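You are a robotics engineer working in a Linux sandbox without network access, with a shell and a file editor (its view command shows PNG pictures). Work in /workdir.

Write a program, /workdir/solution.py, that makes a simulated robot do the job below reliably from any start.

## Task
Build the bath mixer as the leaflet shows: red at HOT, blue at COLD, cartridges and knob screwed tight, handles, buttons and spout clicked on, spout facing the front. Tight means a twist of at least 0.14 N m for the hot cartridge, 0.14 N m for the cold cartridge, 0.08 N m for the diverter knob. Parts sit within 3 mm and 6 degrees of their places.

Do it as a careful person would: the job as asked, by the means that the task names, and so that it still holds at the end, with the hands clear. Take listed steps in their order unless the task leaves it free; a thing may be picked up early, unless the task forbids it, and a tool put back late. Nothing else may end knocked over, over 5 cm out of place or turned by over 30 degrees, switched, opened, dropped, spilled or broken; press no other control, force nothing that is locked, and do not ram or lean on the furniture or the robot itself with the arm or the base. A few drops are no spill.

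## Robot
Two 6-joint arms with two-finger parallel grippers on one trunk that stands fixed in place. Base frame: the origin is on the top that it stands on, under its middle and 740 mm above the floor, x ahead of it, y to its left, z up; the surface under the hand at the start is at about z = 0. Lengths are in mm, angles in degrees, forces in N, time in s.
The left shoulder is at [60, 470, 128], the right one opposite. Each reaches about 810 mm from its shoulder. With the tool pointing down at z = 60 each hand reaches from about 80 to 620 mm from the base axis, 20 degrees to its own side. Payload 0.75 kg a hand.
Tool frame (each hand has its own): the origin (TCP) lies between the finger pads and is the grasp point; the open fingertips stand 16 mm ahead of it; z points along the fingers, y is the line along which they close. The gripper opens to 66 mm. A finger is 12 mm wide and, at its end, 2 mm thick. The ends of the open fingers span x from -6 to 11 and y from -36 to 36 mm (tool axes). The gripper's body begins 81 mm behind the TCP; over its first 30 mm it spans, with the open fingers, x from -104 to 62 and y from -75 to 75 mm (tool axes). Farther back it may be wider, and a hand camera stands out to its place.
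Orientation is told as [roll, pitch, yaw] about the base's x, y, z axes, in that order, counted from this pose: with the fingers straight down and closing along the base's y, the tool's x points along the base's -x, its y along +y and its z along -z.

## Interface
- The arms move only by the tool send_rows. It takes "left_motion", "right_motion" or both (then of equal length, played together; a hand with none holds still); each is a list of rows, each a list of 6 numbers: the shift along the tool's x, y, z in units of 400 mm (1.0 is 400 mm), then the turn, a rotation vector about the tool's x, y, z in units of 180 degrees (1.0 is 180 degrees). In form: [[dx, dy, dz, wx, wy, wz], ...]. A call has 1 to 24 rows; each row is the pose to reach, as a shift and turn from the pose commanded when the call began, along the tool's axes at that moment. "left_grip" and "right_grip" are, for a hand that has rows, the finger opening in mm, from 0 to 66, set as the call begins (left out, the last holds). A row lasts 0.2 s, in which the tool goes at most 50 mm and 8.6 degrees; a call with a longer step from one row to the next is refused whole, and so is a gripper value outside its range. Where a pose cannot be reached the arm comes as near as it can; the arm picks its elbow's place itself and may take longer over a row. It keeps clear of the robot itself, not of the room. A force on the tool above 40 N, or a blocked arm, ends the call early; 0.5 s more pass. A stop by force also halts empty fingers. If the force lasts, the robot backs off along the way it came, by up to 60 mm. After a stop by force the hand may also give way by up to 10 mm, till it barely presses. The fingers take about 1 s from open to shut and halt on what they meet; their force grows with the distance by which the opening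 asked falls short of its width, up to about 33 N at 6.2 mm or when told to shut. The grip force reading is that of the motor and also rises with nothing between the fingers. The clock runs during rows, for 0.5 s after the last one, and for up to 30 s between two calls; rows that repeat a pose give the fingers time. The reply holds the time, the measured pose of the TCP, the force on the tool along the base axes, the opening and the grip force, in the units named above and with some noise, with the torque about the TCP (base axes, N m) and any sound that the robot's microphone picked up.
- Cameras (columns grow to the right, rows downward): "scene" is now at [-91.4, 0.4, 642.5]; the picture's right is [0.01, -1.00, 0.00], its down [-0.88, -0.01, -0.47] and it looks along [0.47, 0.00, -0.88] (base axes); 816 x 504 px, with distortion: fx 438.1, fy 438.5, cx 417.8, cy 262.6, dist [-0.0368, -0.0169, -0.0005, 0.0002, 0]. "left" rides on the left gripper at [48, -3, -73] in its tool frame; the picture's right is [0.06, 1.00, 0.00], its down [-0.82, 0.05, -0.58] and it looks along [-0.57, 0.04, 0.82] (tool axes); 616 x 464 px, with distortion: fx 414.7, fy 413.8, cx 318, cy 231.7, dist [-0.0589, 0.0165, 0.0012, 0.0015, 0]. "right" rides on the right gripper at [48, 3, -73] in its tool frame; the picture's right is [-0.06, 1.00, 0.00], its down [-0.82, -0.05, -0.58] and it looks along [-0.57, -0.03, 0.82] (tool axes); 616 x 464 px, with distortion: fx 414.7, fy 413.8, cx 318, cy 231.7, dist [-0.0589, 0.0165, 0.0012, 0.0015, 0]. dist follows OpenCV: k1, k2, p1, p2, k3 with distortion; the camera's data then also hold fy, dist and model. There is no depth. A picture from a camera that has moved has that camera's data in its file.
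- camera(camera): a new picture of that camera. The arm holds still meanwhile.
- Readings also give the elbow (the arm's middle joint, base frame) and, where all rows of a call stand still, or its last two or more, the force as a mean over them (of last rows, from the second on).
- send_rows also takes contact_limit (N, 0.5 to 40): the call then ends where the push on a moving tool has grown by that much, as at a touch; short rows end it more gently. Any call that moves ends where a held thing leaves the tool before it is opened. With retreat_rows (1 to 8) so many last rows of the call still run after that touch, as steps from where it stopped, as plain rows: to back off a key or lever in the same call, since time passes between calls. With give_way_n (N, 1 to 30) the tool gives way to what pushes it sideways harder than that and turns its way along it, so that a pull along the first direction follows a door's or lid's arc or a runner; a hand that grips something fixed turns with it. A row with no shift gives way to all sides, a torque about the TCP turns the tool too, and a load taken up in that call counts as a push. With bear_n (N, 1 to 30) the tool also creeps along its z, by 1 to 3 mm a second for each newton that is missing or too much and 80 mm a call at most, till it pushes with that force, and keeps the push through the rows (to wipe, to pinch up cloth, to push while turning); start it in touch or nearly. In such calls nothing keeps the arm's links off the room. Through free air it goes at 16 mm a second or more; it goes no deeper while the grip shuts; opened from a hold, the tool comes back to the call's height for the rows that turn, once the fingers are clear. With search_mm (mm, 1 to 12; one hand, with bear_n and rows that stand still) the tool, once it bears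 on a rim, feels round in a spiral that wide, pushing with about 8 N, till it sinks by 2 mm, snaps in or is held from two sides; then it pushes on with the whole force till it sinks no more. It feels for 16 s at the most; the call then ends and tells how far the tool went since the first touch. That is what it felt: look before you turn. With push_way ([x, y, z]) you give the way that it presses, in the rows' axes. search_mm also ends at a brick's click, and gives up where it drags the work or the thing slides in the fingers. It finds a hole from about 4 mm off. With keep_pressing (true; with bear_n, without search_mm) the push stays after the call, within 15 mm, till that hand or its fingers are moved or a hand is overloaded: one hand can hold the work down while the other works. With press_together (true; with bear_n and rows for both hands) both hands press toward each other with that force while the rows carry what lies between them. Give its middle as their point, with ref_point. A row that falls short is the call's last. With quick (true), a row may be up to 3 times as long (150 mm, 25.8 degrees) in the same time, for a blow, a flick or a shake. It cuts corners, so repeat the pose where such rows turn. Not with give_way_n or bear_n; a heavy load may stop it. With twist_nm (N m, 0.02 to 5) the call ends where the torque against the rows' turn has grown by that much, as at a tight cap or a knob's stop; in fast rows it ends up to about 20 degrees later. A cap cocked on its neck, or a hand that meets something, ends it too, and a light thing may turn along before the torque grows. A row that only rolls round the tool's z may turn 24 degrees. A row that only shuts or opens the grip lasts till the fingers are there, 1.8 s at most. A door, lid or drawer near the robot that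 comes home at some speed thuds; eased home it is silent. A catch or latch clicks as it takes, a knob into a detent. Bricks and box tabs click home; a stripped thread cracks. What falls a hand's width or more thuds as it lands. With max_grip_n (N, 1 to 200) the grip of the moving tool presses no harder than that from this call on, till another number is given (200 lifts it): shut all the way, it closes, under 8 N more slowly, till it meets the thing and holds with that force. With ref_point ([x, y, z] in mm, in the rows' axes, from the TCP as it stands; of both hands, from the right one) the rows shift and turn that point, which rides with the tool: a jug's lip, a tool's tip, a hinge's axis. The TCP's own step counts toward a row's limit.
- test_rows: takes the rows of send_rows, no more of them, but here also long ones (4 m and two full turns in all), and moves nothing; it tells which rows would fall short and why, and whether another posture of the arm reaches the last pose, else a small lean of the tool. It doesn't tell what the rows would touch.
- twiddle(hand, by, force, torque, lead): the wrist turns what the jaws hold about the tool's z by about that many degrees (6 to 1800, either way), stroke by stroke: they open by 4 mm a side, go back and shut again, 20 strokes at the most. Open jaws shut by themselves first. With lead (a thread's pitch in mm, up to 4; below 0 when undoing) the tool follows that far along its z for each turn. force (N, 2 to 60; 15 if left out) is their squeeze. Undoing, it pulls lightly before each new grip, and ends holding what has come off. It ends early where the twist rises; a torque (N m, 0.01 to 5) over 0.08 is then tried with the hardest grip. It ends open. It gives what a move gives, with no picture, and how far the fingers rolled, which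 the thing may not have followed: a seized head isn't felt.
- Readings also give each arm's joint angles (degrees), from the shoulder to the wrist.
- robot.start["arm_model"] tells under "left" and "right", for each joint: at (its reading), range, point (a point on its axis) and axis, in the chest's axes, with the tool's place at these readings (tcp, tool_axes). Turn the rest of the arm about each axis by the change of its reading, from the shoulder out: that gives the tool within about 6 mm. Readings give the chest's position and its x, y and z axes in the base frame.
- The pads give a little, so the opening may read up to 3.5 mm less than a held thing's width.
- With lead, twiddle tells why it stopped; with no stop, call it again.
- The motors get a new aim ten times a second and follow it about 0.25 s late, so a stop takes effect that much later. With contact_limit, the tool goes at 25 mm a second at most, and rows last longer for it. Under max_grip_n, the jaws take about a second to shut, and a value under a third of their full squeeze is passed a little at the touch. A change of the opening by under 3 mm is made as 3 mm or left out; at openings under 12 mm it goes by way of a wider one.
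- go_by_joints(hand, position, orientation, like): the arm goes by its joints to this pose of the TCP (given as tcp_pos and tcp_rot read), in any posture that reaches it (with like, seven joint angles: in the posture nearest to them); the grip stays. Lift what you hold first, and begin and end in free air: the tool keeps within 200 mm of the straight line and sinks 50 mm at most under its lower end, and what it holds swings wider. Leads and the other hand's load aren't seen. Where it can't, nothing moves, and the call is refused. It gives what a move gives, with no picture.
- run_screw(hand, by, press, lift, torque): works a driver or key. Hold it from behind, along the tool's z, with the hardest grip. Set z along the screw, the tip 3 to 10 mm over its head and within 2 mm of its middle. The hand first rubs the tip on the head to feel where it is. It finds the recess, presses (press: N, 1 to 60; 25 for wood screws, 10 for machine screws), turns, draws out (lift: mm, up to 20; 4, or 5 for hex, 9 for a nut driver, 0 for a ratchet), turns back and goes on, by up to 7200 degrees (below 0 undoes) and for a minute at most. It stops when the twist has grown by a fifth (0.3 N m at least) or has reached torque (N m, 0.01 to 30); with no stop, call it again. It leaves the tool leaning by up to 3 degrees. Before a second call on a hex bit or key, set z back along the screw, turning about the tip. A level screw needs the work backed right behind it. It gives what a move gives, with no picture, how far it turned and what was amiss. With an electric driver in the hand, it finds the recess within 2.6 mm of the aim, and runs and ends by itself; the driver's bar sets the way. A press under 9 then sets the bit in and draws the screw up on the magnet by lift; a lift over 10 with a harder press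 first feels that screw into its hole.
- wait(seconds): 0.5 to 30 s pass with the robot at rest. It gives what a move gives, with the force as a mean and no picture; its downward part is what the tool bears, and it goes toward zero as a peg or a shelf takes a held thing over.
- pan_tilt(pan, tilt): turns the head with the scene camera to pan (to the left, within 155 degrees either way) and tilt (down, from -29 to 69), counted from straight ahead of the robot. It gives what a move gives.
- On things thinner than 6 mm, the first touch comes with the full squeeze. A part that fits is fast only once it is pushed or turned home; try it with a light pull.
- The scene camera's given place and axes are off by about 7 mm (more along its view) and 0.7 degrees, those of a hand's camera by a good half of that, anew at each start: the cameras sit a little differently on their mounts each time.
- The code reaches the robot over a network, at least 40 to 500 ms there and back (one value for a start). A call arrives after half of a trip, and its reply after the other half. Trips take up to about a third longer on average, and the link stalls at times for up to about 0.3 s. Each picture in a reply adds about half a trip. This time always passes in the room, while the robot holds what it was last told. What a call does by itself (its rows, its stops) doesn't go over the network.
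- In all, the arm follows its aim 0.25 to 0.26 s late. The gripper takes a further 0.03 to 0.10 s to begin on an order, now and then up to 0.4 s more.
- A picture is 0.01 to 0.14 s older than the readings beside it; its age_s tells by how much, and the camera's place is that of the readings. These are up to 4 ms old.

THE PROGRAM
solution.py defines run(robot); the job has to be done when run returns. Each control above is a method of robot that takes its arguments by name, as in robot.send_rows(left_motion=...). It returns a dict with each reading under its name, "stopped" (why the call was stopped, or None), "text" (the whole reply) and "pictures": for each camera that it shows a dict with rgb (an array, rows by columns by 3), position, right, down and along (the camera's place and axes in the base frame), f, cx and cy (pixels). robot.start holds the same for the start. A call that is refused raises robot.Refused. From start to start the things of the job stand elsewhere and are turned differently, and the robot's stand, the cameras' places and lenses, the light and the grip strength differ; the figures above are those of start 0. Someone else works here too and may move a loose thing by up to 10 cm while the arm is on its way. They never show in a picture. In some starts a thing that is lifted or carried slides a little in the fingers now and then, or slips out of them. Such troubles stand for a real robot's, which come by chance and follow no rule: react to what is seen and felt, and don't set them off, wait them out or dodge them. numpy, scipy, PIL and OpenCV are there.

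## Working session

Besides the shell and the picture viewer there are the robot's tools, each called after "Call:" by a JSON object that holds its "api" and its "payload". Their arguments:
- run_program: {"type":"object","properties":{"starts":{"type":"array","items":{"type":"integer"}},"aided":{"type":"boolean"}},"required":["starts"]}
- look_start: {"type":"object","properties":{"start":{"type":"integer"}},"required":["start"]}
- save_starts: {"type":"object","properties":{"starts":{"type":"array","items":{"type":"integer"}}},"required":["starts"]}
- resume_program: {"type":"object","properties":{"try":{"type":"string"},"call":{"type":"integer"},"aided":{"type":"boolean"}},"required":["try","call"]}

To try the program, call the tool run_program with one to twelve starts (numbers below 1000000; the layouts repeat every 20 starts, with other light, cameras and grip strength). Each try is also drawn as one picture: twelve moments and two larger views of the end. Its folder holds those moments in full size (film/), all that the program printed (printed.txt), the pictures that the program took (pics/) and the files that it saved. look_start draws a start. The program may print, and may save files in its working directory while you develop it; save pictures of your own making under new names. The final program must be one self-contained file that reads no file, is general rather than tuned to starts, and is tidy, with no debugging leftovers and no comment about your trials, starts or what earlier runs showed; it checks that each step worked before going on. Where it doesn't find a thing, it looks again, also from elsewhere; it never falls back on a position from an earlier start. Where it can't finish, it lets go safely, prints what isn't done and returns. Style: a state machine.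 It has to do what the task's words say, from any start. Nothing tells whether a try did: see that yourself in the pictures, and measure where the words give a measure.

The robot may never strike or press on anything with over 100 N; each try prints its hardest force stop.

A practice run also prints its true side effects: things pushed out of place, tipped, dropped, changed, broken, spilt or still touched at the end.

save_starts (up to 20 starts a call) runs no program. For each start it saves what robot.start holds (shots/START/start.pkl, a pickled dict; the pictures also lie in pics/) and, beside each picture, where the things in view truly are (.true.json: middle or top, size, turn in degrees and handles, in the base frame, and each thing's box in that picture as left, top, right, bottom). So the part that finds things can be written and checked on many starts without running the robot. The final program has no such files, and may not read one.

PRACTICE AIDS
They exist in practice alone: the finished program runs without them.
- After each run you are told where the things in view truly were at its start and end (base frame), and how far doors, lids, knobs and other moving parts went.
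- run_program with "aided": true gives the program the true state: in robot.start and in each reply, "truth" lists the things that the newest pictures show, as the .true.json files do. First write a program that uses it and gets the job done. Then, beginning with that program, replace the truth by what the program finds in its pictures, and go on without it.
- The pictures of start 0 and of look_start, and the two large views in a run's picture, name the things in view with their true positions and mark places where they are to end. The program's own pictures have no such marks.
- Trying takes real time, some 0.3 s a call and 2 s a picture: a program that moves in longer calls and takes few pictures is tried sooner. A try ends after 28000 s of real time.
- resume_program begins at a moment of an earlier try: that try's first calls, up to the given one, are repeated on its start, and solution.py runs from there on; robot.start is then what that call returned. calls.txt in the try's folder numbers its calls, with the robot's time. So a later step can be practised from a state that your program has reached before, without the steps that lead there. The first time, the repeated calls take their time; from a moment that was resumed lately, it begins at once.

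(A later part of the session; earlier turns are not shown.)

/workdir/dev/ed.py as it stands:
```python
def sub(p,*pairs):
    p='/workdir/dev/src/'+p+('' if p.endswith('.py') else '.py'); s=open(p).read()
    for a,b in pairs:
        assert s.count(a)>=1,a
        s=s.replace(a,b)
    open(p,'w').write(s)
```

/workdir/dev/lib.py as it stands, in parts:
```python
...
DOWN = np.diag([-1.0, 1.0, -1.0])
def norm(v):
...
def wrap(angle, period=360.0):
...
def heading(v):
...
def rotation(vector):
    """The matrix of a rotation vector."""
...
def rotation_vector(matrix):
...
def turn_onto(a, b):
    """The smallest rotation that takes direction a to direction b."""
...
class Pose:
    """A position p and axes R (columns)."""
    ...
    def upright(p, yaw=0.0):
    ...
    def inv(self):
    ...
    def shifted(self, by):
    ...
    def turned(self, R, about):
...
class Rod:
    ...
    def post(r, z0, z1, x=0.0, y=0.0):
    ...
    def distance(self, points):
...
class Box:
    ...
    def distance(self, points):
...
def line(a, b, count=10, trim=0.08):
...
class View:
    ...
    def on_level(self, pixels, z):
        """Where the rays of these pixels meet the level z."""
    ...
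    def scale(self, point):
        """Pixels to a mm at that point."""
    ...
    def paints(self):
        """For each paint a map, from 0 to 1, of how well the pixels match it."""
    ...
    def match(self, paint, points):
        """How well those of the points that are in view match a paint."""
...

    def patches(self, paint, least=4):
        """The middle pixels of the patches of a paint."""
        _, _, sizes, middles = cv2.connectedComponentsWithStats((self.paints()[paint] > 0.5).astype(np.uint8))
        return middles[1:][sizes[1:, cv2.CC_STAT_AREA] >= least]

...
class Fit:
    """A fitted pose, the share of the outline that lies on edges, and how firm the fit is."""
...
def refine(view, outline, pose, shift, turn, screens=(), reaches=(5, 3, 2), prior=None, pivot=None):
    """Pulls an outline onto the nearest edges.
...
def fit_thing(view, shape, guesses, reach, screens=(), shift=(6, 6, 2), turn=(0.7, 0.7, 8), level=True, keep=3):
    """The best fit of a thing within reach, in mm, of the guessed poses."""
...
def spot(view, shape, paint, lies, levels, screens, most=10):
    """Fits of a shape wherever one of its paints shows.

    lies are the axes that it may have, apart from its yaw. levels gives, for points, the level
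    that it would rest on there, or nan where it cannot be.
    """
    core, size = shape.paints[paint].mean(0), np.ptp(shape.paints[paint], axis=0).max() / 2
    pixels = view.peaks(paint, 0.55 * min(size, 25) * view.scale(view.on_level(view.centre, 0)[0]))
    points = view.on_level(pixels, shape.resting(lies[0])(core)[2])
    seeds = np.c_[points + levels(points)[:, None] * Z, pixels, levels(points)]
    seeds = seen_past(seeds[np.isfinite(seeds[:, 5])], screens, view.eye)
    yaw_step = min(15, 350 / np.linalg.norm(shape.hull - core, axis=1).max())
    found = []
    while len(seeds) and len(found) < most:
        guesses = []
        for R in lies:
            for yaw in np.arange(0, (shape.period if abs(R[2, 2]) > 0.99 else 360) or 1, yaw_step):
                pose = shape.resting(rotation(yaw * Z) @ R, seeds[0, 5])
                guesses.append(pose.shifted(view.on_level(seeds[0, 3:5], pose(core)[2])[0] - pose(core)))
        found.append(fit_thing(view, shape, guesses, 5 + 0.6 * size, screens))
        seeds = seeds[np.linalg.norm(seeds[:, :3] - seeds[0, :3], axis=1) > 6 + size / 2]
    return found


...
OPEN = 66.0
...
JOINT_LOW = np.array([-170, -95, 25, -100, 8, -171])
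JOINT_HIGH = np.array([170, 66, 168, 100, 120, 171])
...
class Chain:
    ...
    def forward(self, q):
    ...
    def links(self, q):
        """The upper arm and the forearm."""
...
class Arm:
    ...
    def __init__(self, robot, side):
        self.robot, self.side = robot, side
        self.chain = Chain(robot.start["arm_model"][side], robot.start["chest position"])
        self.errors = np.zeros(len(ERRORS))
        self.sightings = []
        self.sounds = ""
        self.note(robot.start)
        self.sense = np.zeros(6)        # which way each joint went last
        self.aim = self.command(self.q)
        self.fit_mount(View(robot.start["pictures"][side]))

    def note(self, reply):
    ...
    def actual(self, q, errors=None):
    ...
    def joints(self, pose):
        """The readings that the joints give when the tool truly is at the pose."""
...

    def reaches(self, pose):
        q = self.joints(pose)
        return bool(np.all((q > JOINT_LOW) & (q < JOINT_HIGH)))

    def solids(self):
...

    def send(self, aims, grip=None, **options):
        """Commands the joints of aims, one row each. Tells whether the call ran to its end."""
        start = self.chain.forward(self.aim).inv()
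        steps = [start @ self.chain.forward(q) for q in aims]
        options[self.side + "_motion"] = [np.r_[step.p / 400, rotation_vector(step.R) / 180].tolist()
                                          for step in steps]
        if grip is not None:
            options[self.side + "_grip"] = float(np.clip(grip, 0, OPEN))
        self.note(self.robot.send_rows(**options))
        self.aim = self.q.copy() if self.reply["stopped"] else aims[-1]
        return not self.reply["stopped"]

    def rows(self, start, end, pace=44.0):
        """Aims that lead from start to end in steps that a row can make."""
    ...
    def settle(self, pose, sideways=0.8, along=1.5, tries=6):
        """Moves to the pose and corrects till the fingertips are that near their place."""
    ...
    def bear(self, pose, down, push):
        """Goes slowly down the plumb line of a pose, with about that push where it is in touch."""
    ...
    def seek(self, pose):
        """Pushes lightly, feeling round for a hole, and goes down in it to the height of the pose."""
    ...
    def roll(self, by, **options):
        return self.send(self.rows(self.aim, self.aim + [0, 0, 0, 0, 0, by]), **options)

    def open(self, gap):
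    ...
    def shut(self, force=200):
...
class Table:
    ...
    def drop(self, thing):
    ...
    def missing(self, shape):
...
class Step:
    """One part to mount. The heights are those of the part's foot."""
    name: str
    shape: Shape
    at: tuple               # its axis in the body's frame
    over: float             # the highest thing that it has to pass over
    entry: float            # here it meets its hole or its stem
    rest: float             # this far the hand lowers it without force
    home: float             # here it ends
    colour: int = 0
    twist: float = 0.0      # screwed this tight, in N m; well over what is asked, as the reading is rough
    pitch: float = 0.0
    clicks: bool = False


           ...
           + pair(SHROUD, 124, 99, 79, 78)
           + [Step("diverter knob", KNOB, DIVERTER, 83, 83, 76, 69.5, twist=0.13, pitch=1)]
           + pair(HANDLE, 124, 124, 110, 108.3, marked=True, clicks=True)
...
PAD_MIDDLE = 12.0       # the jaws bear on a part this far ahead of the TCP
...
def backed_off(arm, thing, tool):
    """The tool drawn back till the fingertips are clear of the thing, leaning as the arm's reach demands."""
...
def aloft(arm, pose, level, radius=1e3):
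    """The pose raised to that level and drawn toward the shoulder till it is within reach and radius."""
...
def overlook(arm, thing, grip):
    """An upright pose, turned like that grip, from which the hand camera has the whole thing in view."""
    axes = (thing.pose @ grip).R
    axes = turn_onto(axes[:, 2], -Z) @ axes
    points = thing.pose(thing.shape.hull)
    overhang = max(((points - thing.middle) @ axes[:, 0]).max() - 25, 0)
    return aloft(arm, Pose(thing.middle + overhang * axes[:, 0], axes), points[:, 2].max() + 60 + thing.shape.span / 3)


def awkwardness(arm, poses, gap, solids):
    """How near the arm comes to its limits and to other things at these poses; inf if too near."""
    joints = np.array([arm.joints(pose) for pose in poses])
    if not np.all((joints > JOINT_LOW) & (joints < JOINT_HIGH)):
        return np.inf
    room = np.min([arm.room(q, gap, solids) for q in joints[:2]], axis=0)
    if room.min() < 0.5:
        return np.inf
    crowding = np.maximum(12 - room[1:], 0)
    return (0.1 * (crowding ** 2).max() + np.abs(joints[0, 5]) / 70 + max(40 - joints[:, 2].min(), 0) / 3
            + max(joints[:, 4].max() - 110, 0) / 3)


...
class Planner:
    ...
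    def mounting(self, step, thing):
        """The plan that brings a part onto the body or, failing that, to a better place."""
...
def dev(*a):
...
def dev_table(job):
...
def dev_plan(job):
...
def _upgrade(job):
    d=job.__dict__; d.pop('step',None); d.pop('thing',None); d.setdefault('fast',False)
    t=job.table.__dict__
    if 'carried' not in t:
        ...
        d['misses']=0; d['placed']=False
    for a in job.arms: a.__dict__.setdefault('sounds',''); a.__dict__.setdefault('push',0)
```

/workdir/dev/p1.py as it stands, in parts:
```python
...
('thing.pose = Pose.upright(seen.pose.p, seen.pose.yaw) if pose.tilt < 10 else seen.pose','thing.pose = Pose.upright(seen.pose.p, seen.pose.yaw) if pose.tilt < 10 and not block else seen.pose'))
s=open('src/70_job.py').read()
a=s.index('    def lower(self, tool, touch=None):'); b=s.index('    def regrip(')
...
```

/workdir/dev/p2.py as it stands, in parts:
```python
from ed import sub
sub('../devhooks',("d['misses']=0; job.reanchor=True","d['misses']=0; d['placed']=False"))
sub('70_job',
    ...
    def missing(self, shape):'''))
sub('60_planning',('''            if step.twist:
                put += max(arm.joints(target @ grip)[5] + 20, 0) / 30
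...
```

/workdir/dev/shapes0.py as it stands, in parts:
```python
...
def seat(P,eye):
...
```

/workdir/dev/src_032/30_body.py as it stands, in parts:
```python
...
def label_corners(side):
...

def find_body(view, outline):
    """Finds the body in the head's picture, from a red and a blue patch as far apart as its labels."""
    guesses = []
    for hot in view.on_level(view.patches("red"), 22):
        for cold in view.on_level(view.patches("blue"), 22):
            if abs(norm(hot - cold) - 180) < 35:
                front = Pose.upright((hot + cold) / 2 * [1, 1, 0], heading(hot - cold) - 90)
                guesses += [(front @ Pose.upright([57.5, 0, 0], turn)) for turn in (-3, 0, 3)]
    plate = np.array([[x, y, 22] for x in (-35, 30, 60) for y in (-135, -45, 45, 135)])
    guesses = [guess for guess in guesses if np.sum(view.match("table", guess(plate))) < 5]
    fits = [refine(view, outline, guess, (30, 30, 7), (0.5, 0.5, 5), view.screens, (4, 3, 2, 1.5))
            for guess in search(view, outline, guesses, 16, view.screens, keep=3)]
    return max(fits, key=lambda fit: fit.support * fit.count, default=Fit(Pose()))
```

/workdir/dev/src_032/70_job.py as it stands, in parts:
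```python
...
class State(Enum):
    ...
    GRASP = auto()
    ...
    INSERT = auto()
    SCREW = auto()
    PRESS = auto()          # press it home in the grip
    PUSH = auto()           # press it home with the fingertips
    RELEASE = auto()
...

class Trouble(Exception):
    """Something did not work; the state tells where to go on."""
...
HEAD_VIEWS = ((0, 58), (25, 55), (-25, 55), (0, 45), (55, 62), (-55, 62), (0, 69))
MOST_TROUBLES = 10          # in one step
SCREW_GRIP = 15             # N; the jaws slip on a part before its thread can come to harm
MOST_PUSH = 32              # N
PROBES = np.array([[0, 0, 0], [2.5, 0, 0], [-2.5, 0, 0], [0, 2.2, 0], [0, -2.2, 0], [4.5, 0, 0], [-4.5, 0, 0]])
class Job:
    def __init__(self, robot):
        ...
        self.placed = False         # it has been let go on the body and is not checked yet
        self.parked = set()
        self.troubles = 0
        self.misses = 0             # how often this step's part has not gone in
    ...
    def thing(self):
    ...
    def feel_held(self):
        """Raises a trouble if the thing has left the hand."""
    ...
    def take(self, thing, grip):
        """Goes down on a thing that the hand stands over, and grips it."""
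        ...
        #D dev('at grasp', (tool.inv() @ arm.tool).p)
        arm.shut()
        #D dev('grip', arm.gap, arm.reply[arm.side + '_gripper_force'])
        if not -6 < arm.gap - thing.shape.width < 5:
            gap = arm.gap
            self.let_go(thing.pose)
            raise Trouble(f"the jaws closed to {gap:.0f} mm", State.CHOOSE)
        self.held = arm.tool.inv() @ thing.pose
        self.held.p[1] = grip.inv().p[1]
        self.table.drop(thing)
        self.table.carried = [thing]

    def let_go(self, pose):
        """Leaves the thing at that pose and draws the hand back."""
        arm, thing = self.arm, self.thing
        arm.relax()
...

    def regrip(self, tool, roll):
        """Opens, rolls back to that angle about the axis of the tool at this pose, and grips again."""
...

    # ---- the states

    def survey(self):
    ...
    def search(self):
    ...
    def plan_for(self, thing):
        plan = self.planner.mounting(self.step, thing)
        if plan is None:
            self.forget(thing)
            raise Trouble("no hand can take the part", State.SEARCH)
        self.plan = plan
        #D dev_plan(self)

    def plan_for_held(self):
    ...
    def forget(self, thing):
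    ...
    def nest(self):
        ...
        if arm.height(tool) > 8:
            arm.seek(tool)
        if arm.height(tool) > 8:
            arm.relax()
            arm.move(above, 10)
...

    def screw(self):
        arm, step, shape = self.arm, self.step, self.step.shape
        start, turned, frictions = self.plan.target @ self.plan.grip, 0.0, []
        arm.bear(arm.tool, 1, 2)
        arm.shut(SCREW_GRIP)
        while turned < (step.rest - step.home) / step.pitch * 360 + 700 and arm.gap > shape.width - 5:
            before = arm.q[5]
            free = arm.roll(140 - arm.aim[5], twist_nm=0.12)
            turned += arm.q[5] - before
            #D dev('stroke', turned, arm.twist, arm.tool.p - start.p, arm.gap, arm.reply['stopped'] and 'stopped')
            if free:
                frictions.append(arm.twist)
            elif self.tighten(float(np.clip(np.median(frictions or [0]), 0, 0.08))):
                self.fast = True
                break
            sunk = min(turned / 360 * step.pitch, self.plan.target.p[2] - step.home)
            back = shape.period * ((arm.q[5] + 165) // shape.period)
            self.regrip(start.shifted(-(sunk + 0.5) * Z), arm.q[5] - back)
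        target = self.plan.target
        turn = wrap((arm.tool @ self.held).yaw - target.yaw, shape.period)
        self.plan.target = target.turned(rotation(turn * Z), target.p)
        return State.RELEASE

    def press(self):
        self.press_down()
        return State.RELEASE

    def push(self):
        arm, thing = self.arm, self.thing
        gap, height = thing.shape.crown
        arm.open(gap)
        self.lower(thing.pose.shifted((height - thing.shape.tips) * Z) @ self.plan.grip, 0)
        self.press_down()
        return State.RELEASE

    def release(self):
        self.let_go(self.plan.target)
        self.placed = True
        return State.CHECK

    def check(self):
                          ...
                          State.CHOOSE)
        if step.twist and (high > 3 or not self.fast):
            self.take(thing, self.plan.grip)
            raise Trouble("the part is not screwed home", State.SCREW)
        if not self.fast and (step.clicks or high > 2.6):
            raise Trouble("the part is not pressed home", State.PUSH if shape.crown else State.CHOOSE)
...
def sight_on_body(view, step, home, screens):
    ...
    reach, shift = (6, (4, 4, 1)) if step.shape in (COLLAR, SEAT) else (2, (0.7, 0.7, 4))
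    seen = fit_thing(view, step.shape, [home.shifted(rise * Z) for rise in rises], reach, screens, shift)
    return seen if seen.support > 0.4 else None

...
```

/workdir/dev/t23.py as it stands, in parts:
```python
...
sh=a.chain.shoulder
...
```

```bash
cd /workdir/dev; cat >> t23.py <<'E'
import itertools
keep=~other
def pts(q,gap=66):
    tool=a.actual(q); f=FINGER_SKIN+[0,gap/2,0]
    return tool(np.vstack([f,f*[1,-1,1]])),tool(HAND_SKIN)
F={}
P=[pts(q) for q,t in D]
for H in (60,100,130,165,200):
    ax=Rod.post(0.01,0,H,*sh[:2]); 
    F['f%d'%H]=np.array([ax.distance(p[0]).min() for p in P]); F['h%d'%H]=np.array([ax.distance(p[1]).min() for p in P])
b=Rod.post(105,0,22,*sh[:2]); F['fb']=np.array([b.distance(p[0]).min() for p in P]);F['hb']=np.array([b.distance(p[1]).min() for p in P])
F['up']=np.array([a.chain.links(q)[0].distance(p[1]).min() for (q,t),p in zip(D,P)])
F['elbow']=np.array([-q[2] for q,t in D])
for k,v in F.items():
    th=min(np.unique(v),key=lambda t:((v<t)!=bad)[keep].sum()); print(k,round(th),((v<th)!=bad)[keep].sum(),'all bad below',round(v[bad].max()),'good lost',(v[keep&~bad]<=v[bad].max()).sum())
best=[]
for h in ('h100','h130','h165','h200'):
  for th in range(60,130,4):
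    for tb in range(-20,40,5):
      for tu in range(0,80,8):
        pr=(F[h]<th)|(F['fb']<tb)|(F['up']<tu); best.append((3*(bad&~pr).sum()+(pr&~bad&keep).sum(),(bad&~pr).sum(),h,th,tb,tu))
print(sorted(best)[:8])
E
python3 t23.py | tail -16
```

```text
[([56.0, -16.0, 153.0, -27.0, 54.0, -53.0], 30), ([7.0, -19.0, 155.0, 0.0, 44.0, -44.0], 22), ([42.0, -30.0, 149.0, 4.0, 62.0, -109.0], 24), ([44.0, -9.0, 148.0, 11.0, 61.0, -160.0], 15), ([-28.0, -34.0, 165.0, 33.0, 27.0, -56.0], 24), ([79.0, -29.0, 153.0, 0.0, 56.0, 60.0], 13), ([-17.0, -24.0, 155.0, 0.0, 49.0, -75.0], 22), ([54.0, -36.0, 147.0, -3.0, 70.0, -65.0], 17), ([28.0, -29.0, 151.0, 0.0, 58.0, -112.0], 17), ([44.0, -31.0, 155.0, 0.0, 56.0, 86.0], 13), ([4.0, -22.0, 157.0, 0.0, 45.0, -81.0], 14), ([41.0, -33.0, 154.0, -1.0, 61.0, -22.0], 12), ([-21.0, -4.0, 144.0, 21.0, 77.0, 21.0], 16), ([54.0, -28.0, 152.0, -15.0, 54.0, -93.0], 26), ([-5.0, -13.0, 141.0, 10.0, 89.0, 12.0], 20), ([1.0, -29.0, 152.0, 0.0, 57.0, -66.0], 15), ([39.0, -1.0, 140.0, -15.0, 82.0, 166.0], 19), ([-16.0, -36.0, 149.0, 0.0, 67.0, 78.0], 12), ([55.0, -30.0, 154.0, 0.0, 56.0, -77.0], 12), ([49.0, -18.0, 150.0, -12.0, 56.0, 135.0], 33), ([8.0, -22.0, 156.0, 0.0, 46.0, -37.0], 23), ([51.0, -20.0, 151.0, 12.0, 58.0, -138.0], 22), ([39.0, -25.0, 150.0, 22.0, 63.0, 59.0], 31), ([-20.0, -25.0, 151.0, 19.0, 62.0, -121.0], 28), ([-49.0, -38.0, 167.0, 58.0, 39.0, -96.0], 16), ([-5.0, -26.0, 153.0, -6.0, 53.0, -92.0], 30), ([9.0, -34.0, 150.0, 14.0, 68.0, -108.0], 15), ([-34.0, -5.0, 135.0, 13.0, 88.0, 15.0], 34), ([1.0, -24.0, 157.0, 0.0, 47.0, -71.0], 12), ([-8.0, -27.0, 155.0, 0.0, 52.0, 133.0], 14)]
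f60 112 20 all bad below 136 good lost 93
h60 115 60 all bad below 169 good lost 215
f100 100 30 all bad below 130 good lost 107
h100 91 42 all bad below 145 good lost 199
f130 90 39 all bad below 130 good lost 119
h130 81 43 all bad below 132 good lost 171
f165 89 47 all bad below 130 good lost 131
h165 75 49 all bad below 125 good lost 155
f200 89 49 all bad below 130 good lost 131
h200 73 50 all bad below 124 good lost 156
fb 40 67 all bad below 74 good lost 161
hb 66 124 all bad below 143 good lost 210
up 32 42 all bad below 69 good lost 132
elbow -152 57 all bad below -135 good lost 234
[(np.int64(52), np.int64(2), 'h100', 60, 30, 40), (np.int64(52), np.int64(2), 'h100', 64, 30, 40), (np.int64(52), np.int64(2), 'h100', 68, 30, 40), (np.int64(52), np.int64(2), 'h100', 72, 30, 40), (np.int64(52), np.int64(2), 'h100', 76, 30, 40), (np.int64(52), np.int64(2), 'h100', 80, 30, 40), (np.int64(52), np.int64(2), 'h100', 84, 30, 40), (np.int64(52), np.int64(2), 'h130', 60, 30, 40)]
```

```bash
cd /workdir/dev; cat > p3.py <<'E'
from ed import sub
sub('40_arm',
('''        self.sounds = ""
''','''        self.barred = []                # joints at which the arm would meet the robot's own body
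        self.sounds = ""
'''),
('''    def reaches(self, pose):
        q = self.joints(pose)
        return bool(np.all((q > JOINT_LOW) & (q < JOINT_HIGH)))
''','''    def allows(self, q):
        barred = any(np.all(np.abs(q - other) < [6, 4, 3, 10, 7, 20]) for other in self.barred)
        return bool(np.all((q > JOINT_LOW) & (q < JOINT_HIGH))) and not barred

    def reaches(self, pose):
        return self.allows(self.joints(pose))

    def clears_body(self, pose):
        """Asks the robot whether the arm, if it has to fold up for this pose, keeps clear of its own shoulder."""
        q = self.joints(pose)
        if q[2] > 125 and "no clear posture" in self.robot.test_rows(**self.motion([q + [0, 0, 1, 0, 0, 0]]))["text"]:
            self.barred.append(q)
        return self.allows(q)
'''),
('''    def send(self, aims, grip=None, **options):
        """Commands the joints of aims, one row each. Tells whether the call ran to its end."""
        start = self.chain.forward(self.aim).inv()
        steps = [start @ self.chain.forward(q) for q in aims]
        options[self.side + "_motion"] = [np.r_[step.p / 400, rotation_vector(step.R) / 180].tolist()
                                          for step in steps]
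        if grip is not None:
            options[self.side + "_grip"] = float(np.clip(grip, 0, OPEN))
        self.note(self.robot.send_rows(**options))
''','''    def motion(self, aims):
        """The argument that commands the joints of aims, one row each."""
        start = self.chain.forward(self.aim).inv()
        steps = [start @ self.chain.forward(q) for q in aims]
        return {self.side + "_motion": [np.r_[step.p / 400, rotation_vector(step.R) / 180].tolist() for step in steps]}

    def send(self, aims, grip=None, **options):
        """Tells whether the call ran to its end."""
        if grip is not None:
            options[self.side + "_grip"] = float(np.clip(grip, 0, OPEN))
        self.note(self.robot.send_rows(**self.motion(aims), **options))
'''),
('''        return self.send(self.rows(self.aim, self.aim + [0, 0, 0, 0, 0, by]), **options)
''','''        aims = self.rows(self.aim, self.aim + [0, 0, 0, 0, 0, by])
        return self.send(aims, **options)
'''),
('''        aims = self.rows(self.aim, self.aim + [0, 0, 0, 0, 0, by])
        return self.send(aims, **options)
''','''        return self.send(self.rows(self.aim, self.aim + [0, 0, 0, 0, 0, by]), **options)
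'''))
sub('60_planning',
('''    if not np.all((joints > JOINT_LOW) & (joints < JOINT_HIGH)):
        return np.inf
    room =''','''    if not all(arm.allows(q) for q in joints) or abs(joints[0, 5]) > 163:
        return np.inf
    room ='''),
('''            + max(joints[:, 4].max() - 110, 0) / 3)''','''            + max(joints[:, 2].max() - 148, 0) / 2 + max(joints[:, 4].max() - 110, 0) / 3)'''),
('''    """An upright pose, turned like that grip, from which the hand camera has the whole thing in view."""
    axes = (thing.pose @ grip).R
    axes = turn_onto(axes[:, 2], -Z) @ axes
    points = thing.pose(thing.shape.hull)
    overhang = max(((points - thing.middle) @ axes[:, 0]).max() - 25, 0)
    return aloft(arm, Pose(thing.middle + overhang * axes[:, 0], axes), points[:, 2].max() + 60 + thing.shape.span / 3)
''','''    """An upright pose that has the whole thing in the camera's view: turned like that grip, or else outward."""
    axes, points = (thing.pose @ grip).R, thing.pose(thing.shape.hull)
    level = points[:, 2].max() + 60 + thing.shape.span / 3
    outward = rotation(heading(thing.middle - arm.chain.shoulder) * Z) @ DOWN
    for axes in (turn_onto(axes[:, 2], -Z) @ axes, outward):
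        overhang = max(((points - thing.middle) @ axes[:, 0]).max() - 25, 0)
        pose = Pose(thing.middle * [1, 1, 0] + overhang * axes[:, 0] + level * Z, axes)
        if arm.reaches(pose):
            break
    return aloft(arm, pose, level)
'''))
s=open('src/30_body.py').read(); a=s.index('def find_body'); 
s=s[:a]+'''def find_body(view, outline):
    """Finds the body in the head's picture, from a red patch that has a plate and a blue label beside it."""
    hot = label_corners(1).mean(0)
    cold = line(*label_corners(-1).reshape(2, 2, 3).mean(1), 5)[:, :3]
    plate = np.array([[x, y, 22] for x in (-35, 30, 60) for y in (-135, -45, 45, 135)])
    around = np.array([[x, y, 0] for x in (-92, 110) for y in (-130, -60, 60, 130)]
                      + [[x, y, 0] for x in (-50, 50) for y in (-175, 175)])
    guesses = [Pose.upright(patch, yaw) @ Pose(-hot)
               for patch in view.on_level(view.patches("red"), hot[2]) for yaw in range(0, 360, 3)]
    guesses.sort(key=lambda guess: sum(sign * np.sum(view.match(paint, guess(points))) / len(points) for sign, paint, points
                                       in ((-1, "blue", cold), (1, "table", plate), (-1, "table", around))))
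    fits = [refine(view, outline, guess, (30, 30, 7), (0.5, 0.5, 5), view.screens, (4, 3, 2, 1.5))
            for guess in search(view, outline, guesses[:16], 16, view.screens, keep=3)]
    return max(fits, key=lambda fit: fit.support * fit.count, default=Fit(Pose()))
'''
open('src/30_body.py','w').write(s)
sub('20_vision',('''    def patches(self, paint, least=4):''','''    def extent(self, paint, pixel):
        """About how many pixels wide the patch of a paint is that a pixel lies in."""
        _, labels, sizes, _ = cv2.connectedComponentsWithStats((self.paints()[paint] * self.clear > 0.6).astype(np.uint8))
        label = labels[int(pixel[1]), int(pixel[0])]
        return np.sqrt(sizes[label, cv2.CC_STAT_AREA]) if label else 0.0

    def patches(self, paint, least=4):'''))
sub('36_finding',('''        found.append(fit_thing(view, shape, guesses, 5 + 0.6 * size, screens))
''','''        found.append(fit_thing(view, shape, guesses, 5 + 0.6 * size, screens))
        if view.extent(paint, seeds[0, 3:5]) > 2.5 * shape.span * view.scale(seeds[0, :3]):
            found[-1].score /= 2        # likely the corner of something large of the same paint
'''))
sub('55_steps',('''    twist: float = 0.0      # screwed this tight, in N m; well over what is asked, as the reading is rough
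    pitch: float = 0.0
''','''    twist: float = 0.0      # screwed this tight, in N m; well over what is asked, as the reading is rough
    pitch: float = 0.0      # of its thread
'''),('DIVERTER, 83, 83, 76, 69.5, twist=0.13','DIVERTER, 83, 83, 75.5, 69.5, twist=0.13'))
s=open('src/70_job.py').read()
a=s.index('    def regrip('); b=s.index('    # ---- the states')
s=s[:a]+'''    def regrip(self, tool, force):
        """Opens, rolls back about the axis of the tool at this pose to other flats of the part, and grips again."""
        arm, period = self.arm, self.step.shape.period
        roll = arm.q[5] - period * ((arm.q[5] + 165) // period)
        arm.open(self.step.shape.width + 13)
        arm.roll(roll - arm.q[5])
        axis = tool(PAD_MIDDLE * Z)
        tool = arm.actual(np.r_[arm.joints(tool)[:5], roll])
        arm.settle(tool.shifted(axis - tool(PAD_MIDDLE * Z)), 1.2, 2.0, 4)
        arm.shut(force)

'''+s[b:]
a=s.index('    def screw(self):'); b=s.index('    def press(self):')
s=s[:a]+'''    def screw(self):
        """Runs the part down its thread in long strokes, to a little short of its seat."""
        arm, step = self.arm, self.step
        self.frictions = []
        arm.bear(arm.tool, 1, 2)
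        arm.shut(RUN_GRIP)
        while (left := (self.plan.target.p[2] - self.seat) / step.pitch * 360 - 30) > 5:
            before = arm.q[5]
            free = arm.roll(min(left, 140 - arm.aim[5]), twist_nm=0.12)
            self.turn_target(arm.q[5] - before)
            #D dev('stroke', left, arm.twist, arm.tool.p - (self.plan.target @ self.plan.grip).p, arm.gap, arm.reply['stopped'] and 'stopped')
            self.feel_held()
            if not free:
                break
            self.frictions.append(arm.twist)
            if arm.aim[5] > 139:
                self.regrip(self.plan.target @ self.plan.grip, RUN_GRIP)
        return State.TIGHTEN

    def tighten(self):
        """Turns on in small steps till the twist, less the wrist's own friction, has twice been what is wanted."""
        arm, step = self.arm, self.step
        wanted = step.twist + float(np.clip(np.median(self.frictions or [0.05]), 0.02, 0.08))
        self.regrip(self.plan.target @ self.plan.grip, TIGHT_GRIP)
        gap, twists = arm.gap, [0.0]
        while len(twists) < 160 and not self.fast:
            if arm.aim[5] > 160 or abs(arm.gap - gap) > 1.5:
                self.regrip(self.plan.target @ self.plan.grip, TIGHT_GRIP)
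                gap = arm.gap
            self.feel_held()
            by = 5 if twists[-1] < 0.6 * wanted else 2.5 if twists[-1] < wanted else 1
            arm.roll(by)
            self.turn_target(by)
            twists.append(arm.twist)
            #D dev('tighten', arm.q[5], arm.twist, wanted, arm.gap, arm.sounds)
            self.fast = twists[-1] > wanted and twists[-2] > wanted - 0.03
        return State.RELEASE

'''+s[b:]
open('src/70_job.py','w').write(s)
sub('70_job',
('''    SCREW = auto()
''','''    SCREW = auto()
    TIGHTEN = auto()
'''),
('MOST_TROUBLES = 10 ','MOST_TROUBLES = 20 '),
('''SCREW_GRIP = 15             # N; the jaws slip on a part before its thread can come to harm
''','''RUN_GRIP = 15               # N; in a quick stroke the jaws slip on a part before its thread can come to harm
TIGHT_GRIP = 24             # N
'''),
('''        self.parked = set()
''','''        self.seat = 0.0             # the height at which the part that is being screwed in should get tight
        self.frictions = []         # the twists of its free strokes
        self.parked = set()
'''),
('''    def regrip(self, tool, force):''','''    def turn_target(self, angle):
        """Notes that the part has been screwed in by this angle; of its equal yaws the target keeps the nearest."""
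        target, step = self.plan.target, self.step
        sunk = min(angle / 360 * step.pitch, max(target.p[2] - self.seat, 0))
        self.plan.target = target.turned(rotation(wrap(-angle, step.shape.period) * Z), target.p).shifted(-sunk * Z)

    def regrip(self, tool, force):'''),
('''            arm.seek(tool)
        return State.SCREW''','''            arm.seek(tool)
        self.seat = self.plan.target.p[2] - (step.rest - step.home)
        return State.SCREW'''),
('''            self.take(thing, self.plan.grip)
''','''            self.take(thing, self.plan.grip)
            self.fast, self.seat = False, home.p[2] + 2
'''),
('''        if step.twist and (high > 3 or not self.fast):
''','''        if step.twist and (high > 3 or not self.fast):
'''),
('''    seen = fit_thing(view, step.shape, [home.shifted(rise * Z) for rise in rises], reach, screens, shift)
''','''    turns = np.arange(0, step.shape.period, 10) if step.twist else [0]
    guesses = [home @ Pose.upright(rise * Z, turn) for rise in rises for turn in turns]
    seen = fit_thing(view, step.shape, guesses, reach, screens, shift, keep=5)
'''),
('''        plan = self.planner.mounting(self.step, thing)
        if plan is None:
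            self.forget(thing)
            raise Trouble("no hand can take the part", State.SEARCH)
        self.plan = plan
        #D dev_plan(self)
''','''        while plan := self.planner.mounting(self.step, thing):
            tool = thing.pose @ plan.grip
            if plan.arm.clears_body(tool) and plan.arm.clears_body(backed_off(plan.arm, thing, tool)):
                self.plan = plan
                #D dev_plan(self)
                return
        self.forget(thing)
        raise Trouble("no hand can take the part", State.SEARCH)
'''),
('''            self.forget(thing)
            raise Trouble("the part is not where it was", State.SEARCH)
''','''            self.table.drop(thing)
            self.table.survey(view, [thing.shape])
            self.table.refuted.append(thing)
            #D dev_table(self)
            raise Trouble("the part is not as it was seen", State.CHOOSE if self.table.missing(thing.shape) == 0 else State.SEARCH)
'''),
('''        arm.shut()
        #D dev('grip', arm.gap, arm.reply[arm.side + '_gripper_force'])
        if not -6 < arm.gap - thing.shape.width < 5:
            gap = arm.gap
            self.let_go(thing.pose)
            raise Trouble(f"the jaws closed to {gap:.0f} mm", State.CHOOSE)
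''','''        miss = norm(arm.tool.p - tool.p)
        if miss < 5:
            arm.shut()
        else:
            arm.barred.append(arm.joints(tool))
        #D dev('grip', arm.gap, arm.reply[arm.side + '_gripper_force'])
        if miss >= 5 or not -6 < arm.gap - thing.shape.width < 5:
            gap = arm.gap
            self.let_go(thing.pose)
            raise Trouble(f"no grip: the hand was {miss:.0f} mm off, the jaws {gap:.0f} mm apart", State.CHOOSE)
'''))
sub('../devhooks',("    for a in job.arms: a.__dict__","    for a in job.arms: a.__dict__.setdefault('barred',[]); a.__dict__"))
E
PYTHONPATH=. python3 p3.py; python3 build.py; grep -n "def turn_target" -A8 src/70_job.py; cat t17.py | head -40
```

```text
275:    def turn_target(self, angle):
276-        """Notes that the part has been screwed in by this angle; of its equal yaws the target keeps the nearest."""
277-        target, step = self.plan.target, self.step
278-        sunk = min(angle / 360 * step.pitch, max(target.p[2] - self.seat, 0))
279-        self.plan.target = target.turned(rotation(wrap(-angle, step.shape.period) * Z), target.p).shifted(-sunk * Z)
280-
281-    def regrip(self, tool, force):
282-        """Opens, rolls back about the axis of the tool at this pose to other flats of the part, and grips again."""
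283-        arm, period = self.arm, self.step.shape.period
from dv import *
import sys
NAMES={'valve seat':SEAT,'valve shroud':SHROUD,'spout collar':COLLAR,'cartridge':CARTRIDGE,'cross handle':HANDLE,'index button':BUTTON,'bath spout':SPOUT,'diverter knob':KNOB,'cartridge block':CARTRIDGE_BLOCK,'spout block':SPOUT_BLOCK}
def kind(t): return NAMES.get(t['name'].replace('hot ','').replace('cold ',''))
def alltrue(i):
    seen={}
    for c in('scene','left','right'):
        for t in json.load(open(f'/workdir/shots/{i}/pics/000_{c}.true.json'))['things']: seen[(t['name'],tuple(t['centre']))]=t
    return list(seen.values())
def mid(t): return t.pose(t.shape.hull.min(0)/2+t.shape.hull.max(0)/2)
def table_of(v):
    b=find_body(v,body_outline).pose; v.pose=v.pose.shifted(-b.p*Z); T=Table([np.array([60,470,128]),np.array([60,-470,128])]); T.body=Pose.upright(b.p*[1,1,0],b.yaw)
    lf=find_leaflet(v); T.leaflet=leaflet_solids(lf) if lf else []; T.survey(v); return T
def report(i,v):
    t0=time.time(); T=table_of(v); TT=alltrue(i%20); off=T.body.p-[round((T.body.p[0]-20)/50)*50+20,round(T.body.p[1]/50)*50,0]; o=[]
    for t in sorted(T.loose,key=lambda t:list(STOCK).index(t.shape)):
        C=[(norm((mid(t)-off-c['centre'])[:2]),c['name']) for c in TT if kind(c) is t.shape]; d,n=min(C or [(99,'')])
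        bad='' if t.shape.marked is None or (t.redness>=max(x.redness for x in T.loose if x.shape is t.shape))==n.startswith('hot') else '?'
        o.append(f"{t.shape.name.split()[-1][:3]}{t.score*100:.0f}/{d:.0f}{'!' if d>15 else ''}{bad}")
    print(i,'L' if T.leaflet else '-',' '.join(o),'MISS',[s.name for s in STOCK if T.missing(s)],'%.0fs'%(time.time()-t0))
    return T
if __name__=='__main__':
  for i in map(int,sys.argv[1:]): report(i,scene(i))
```

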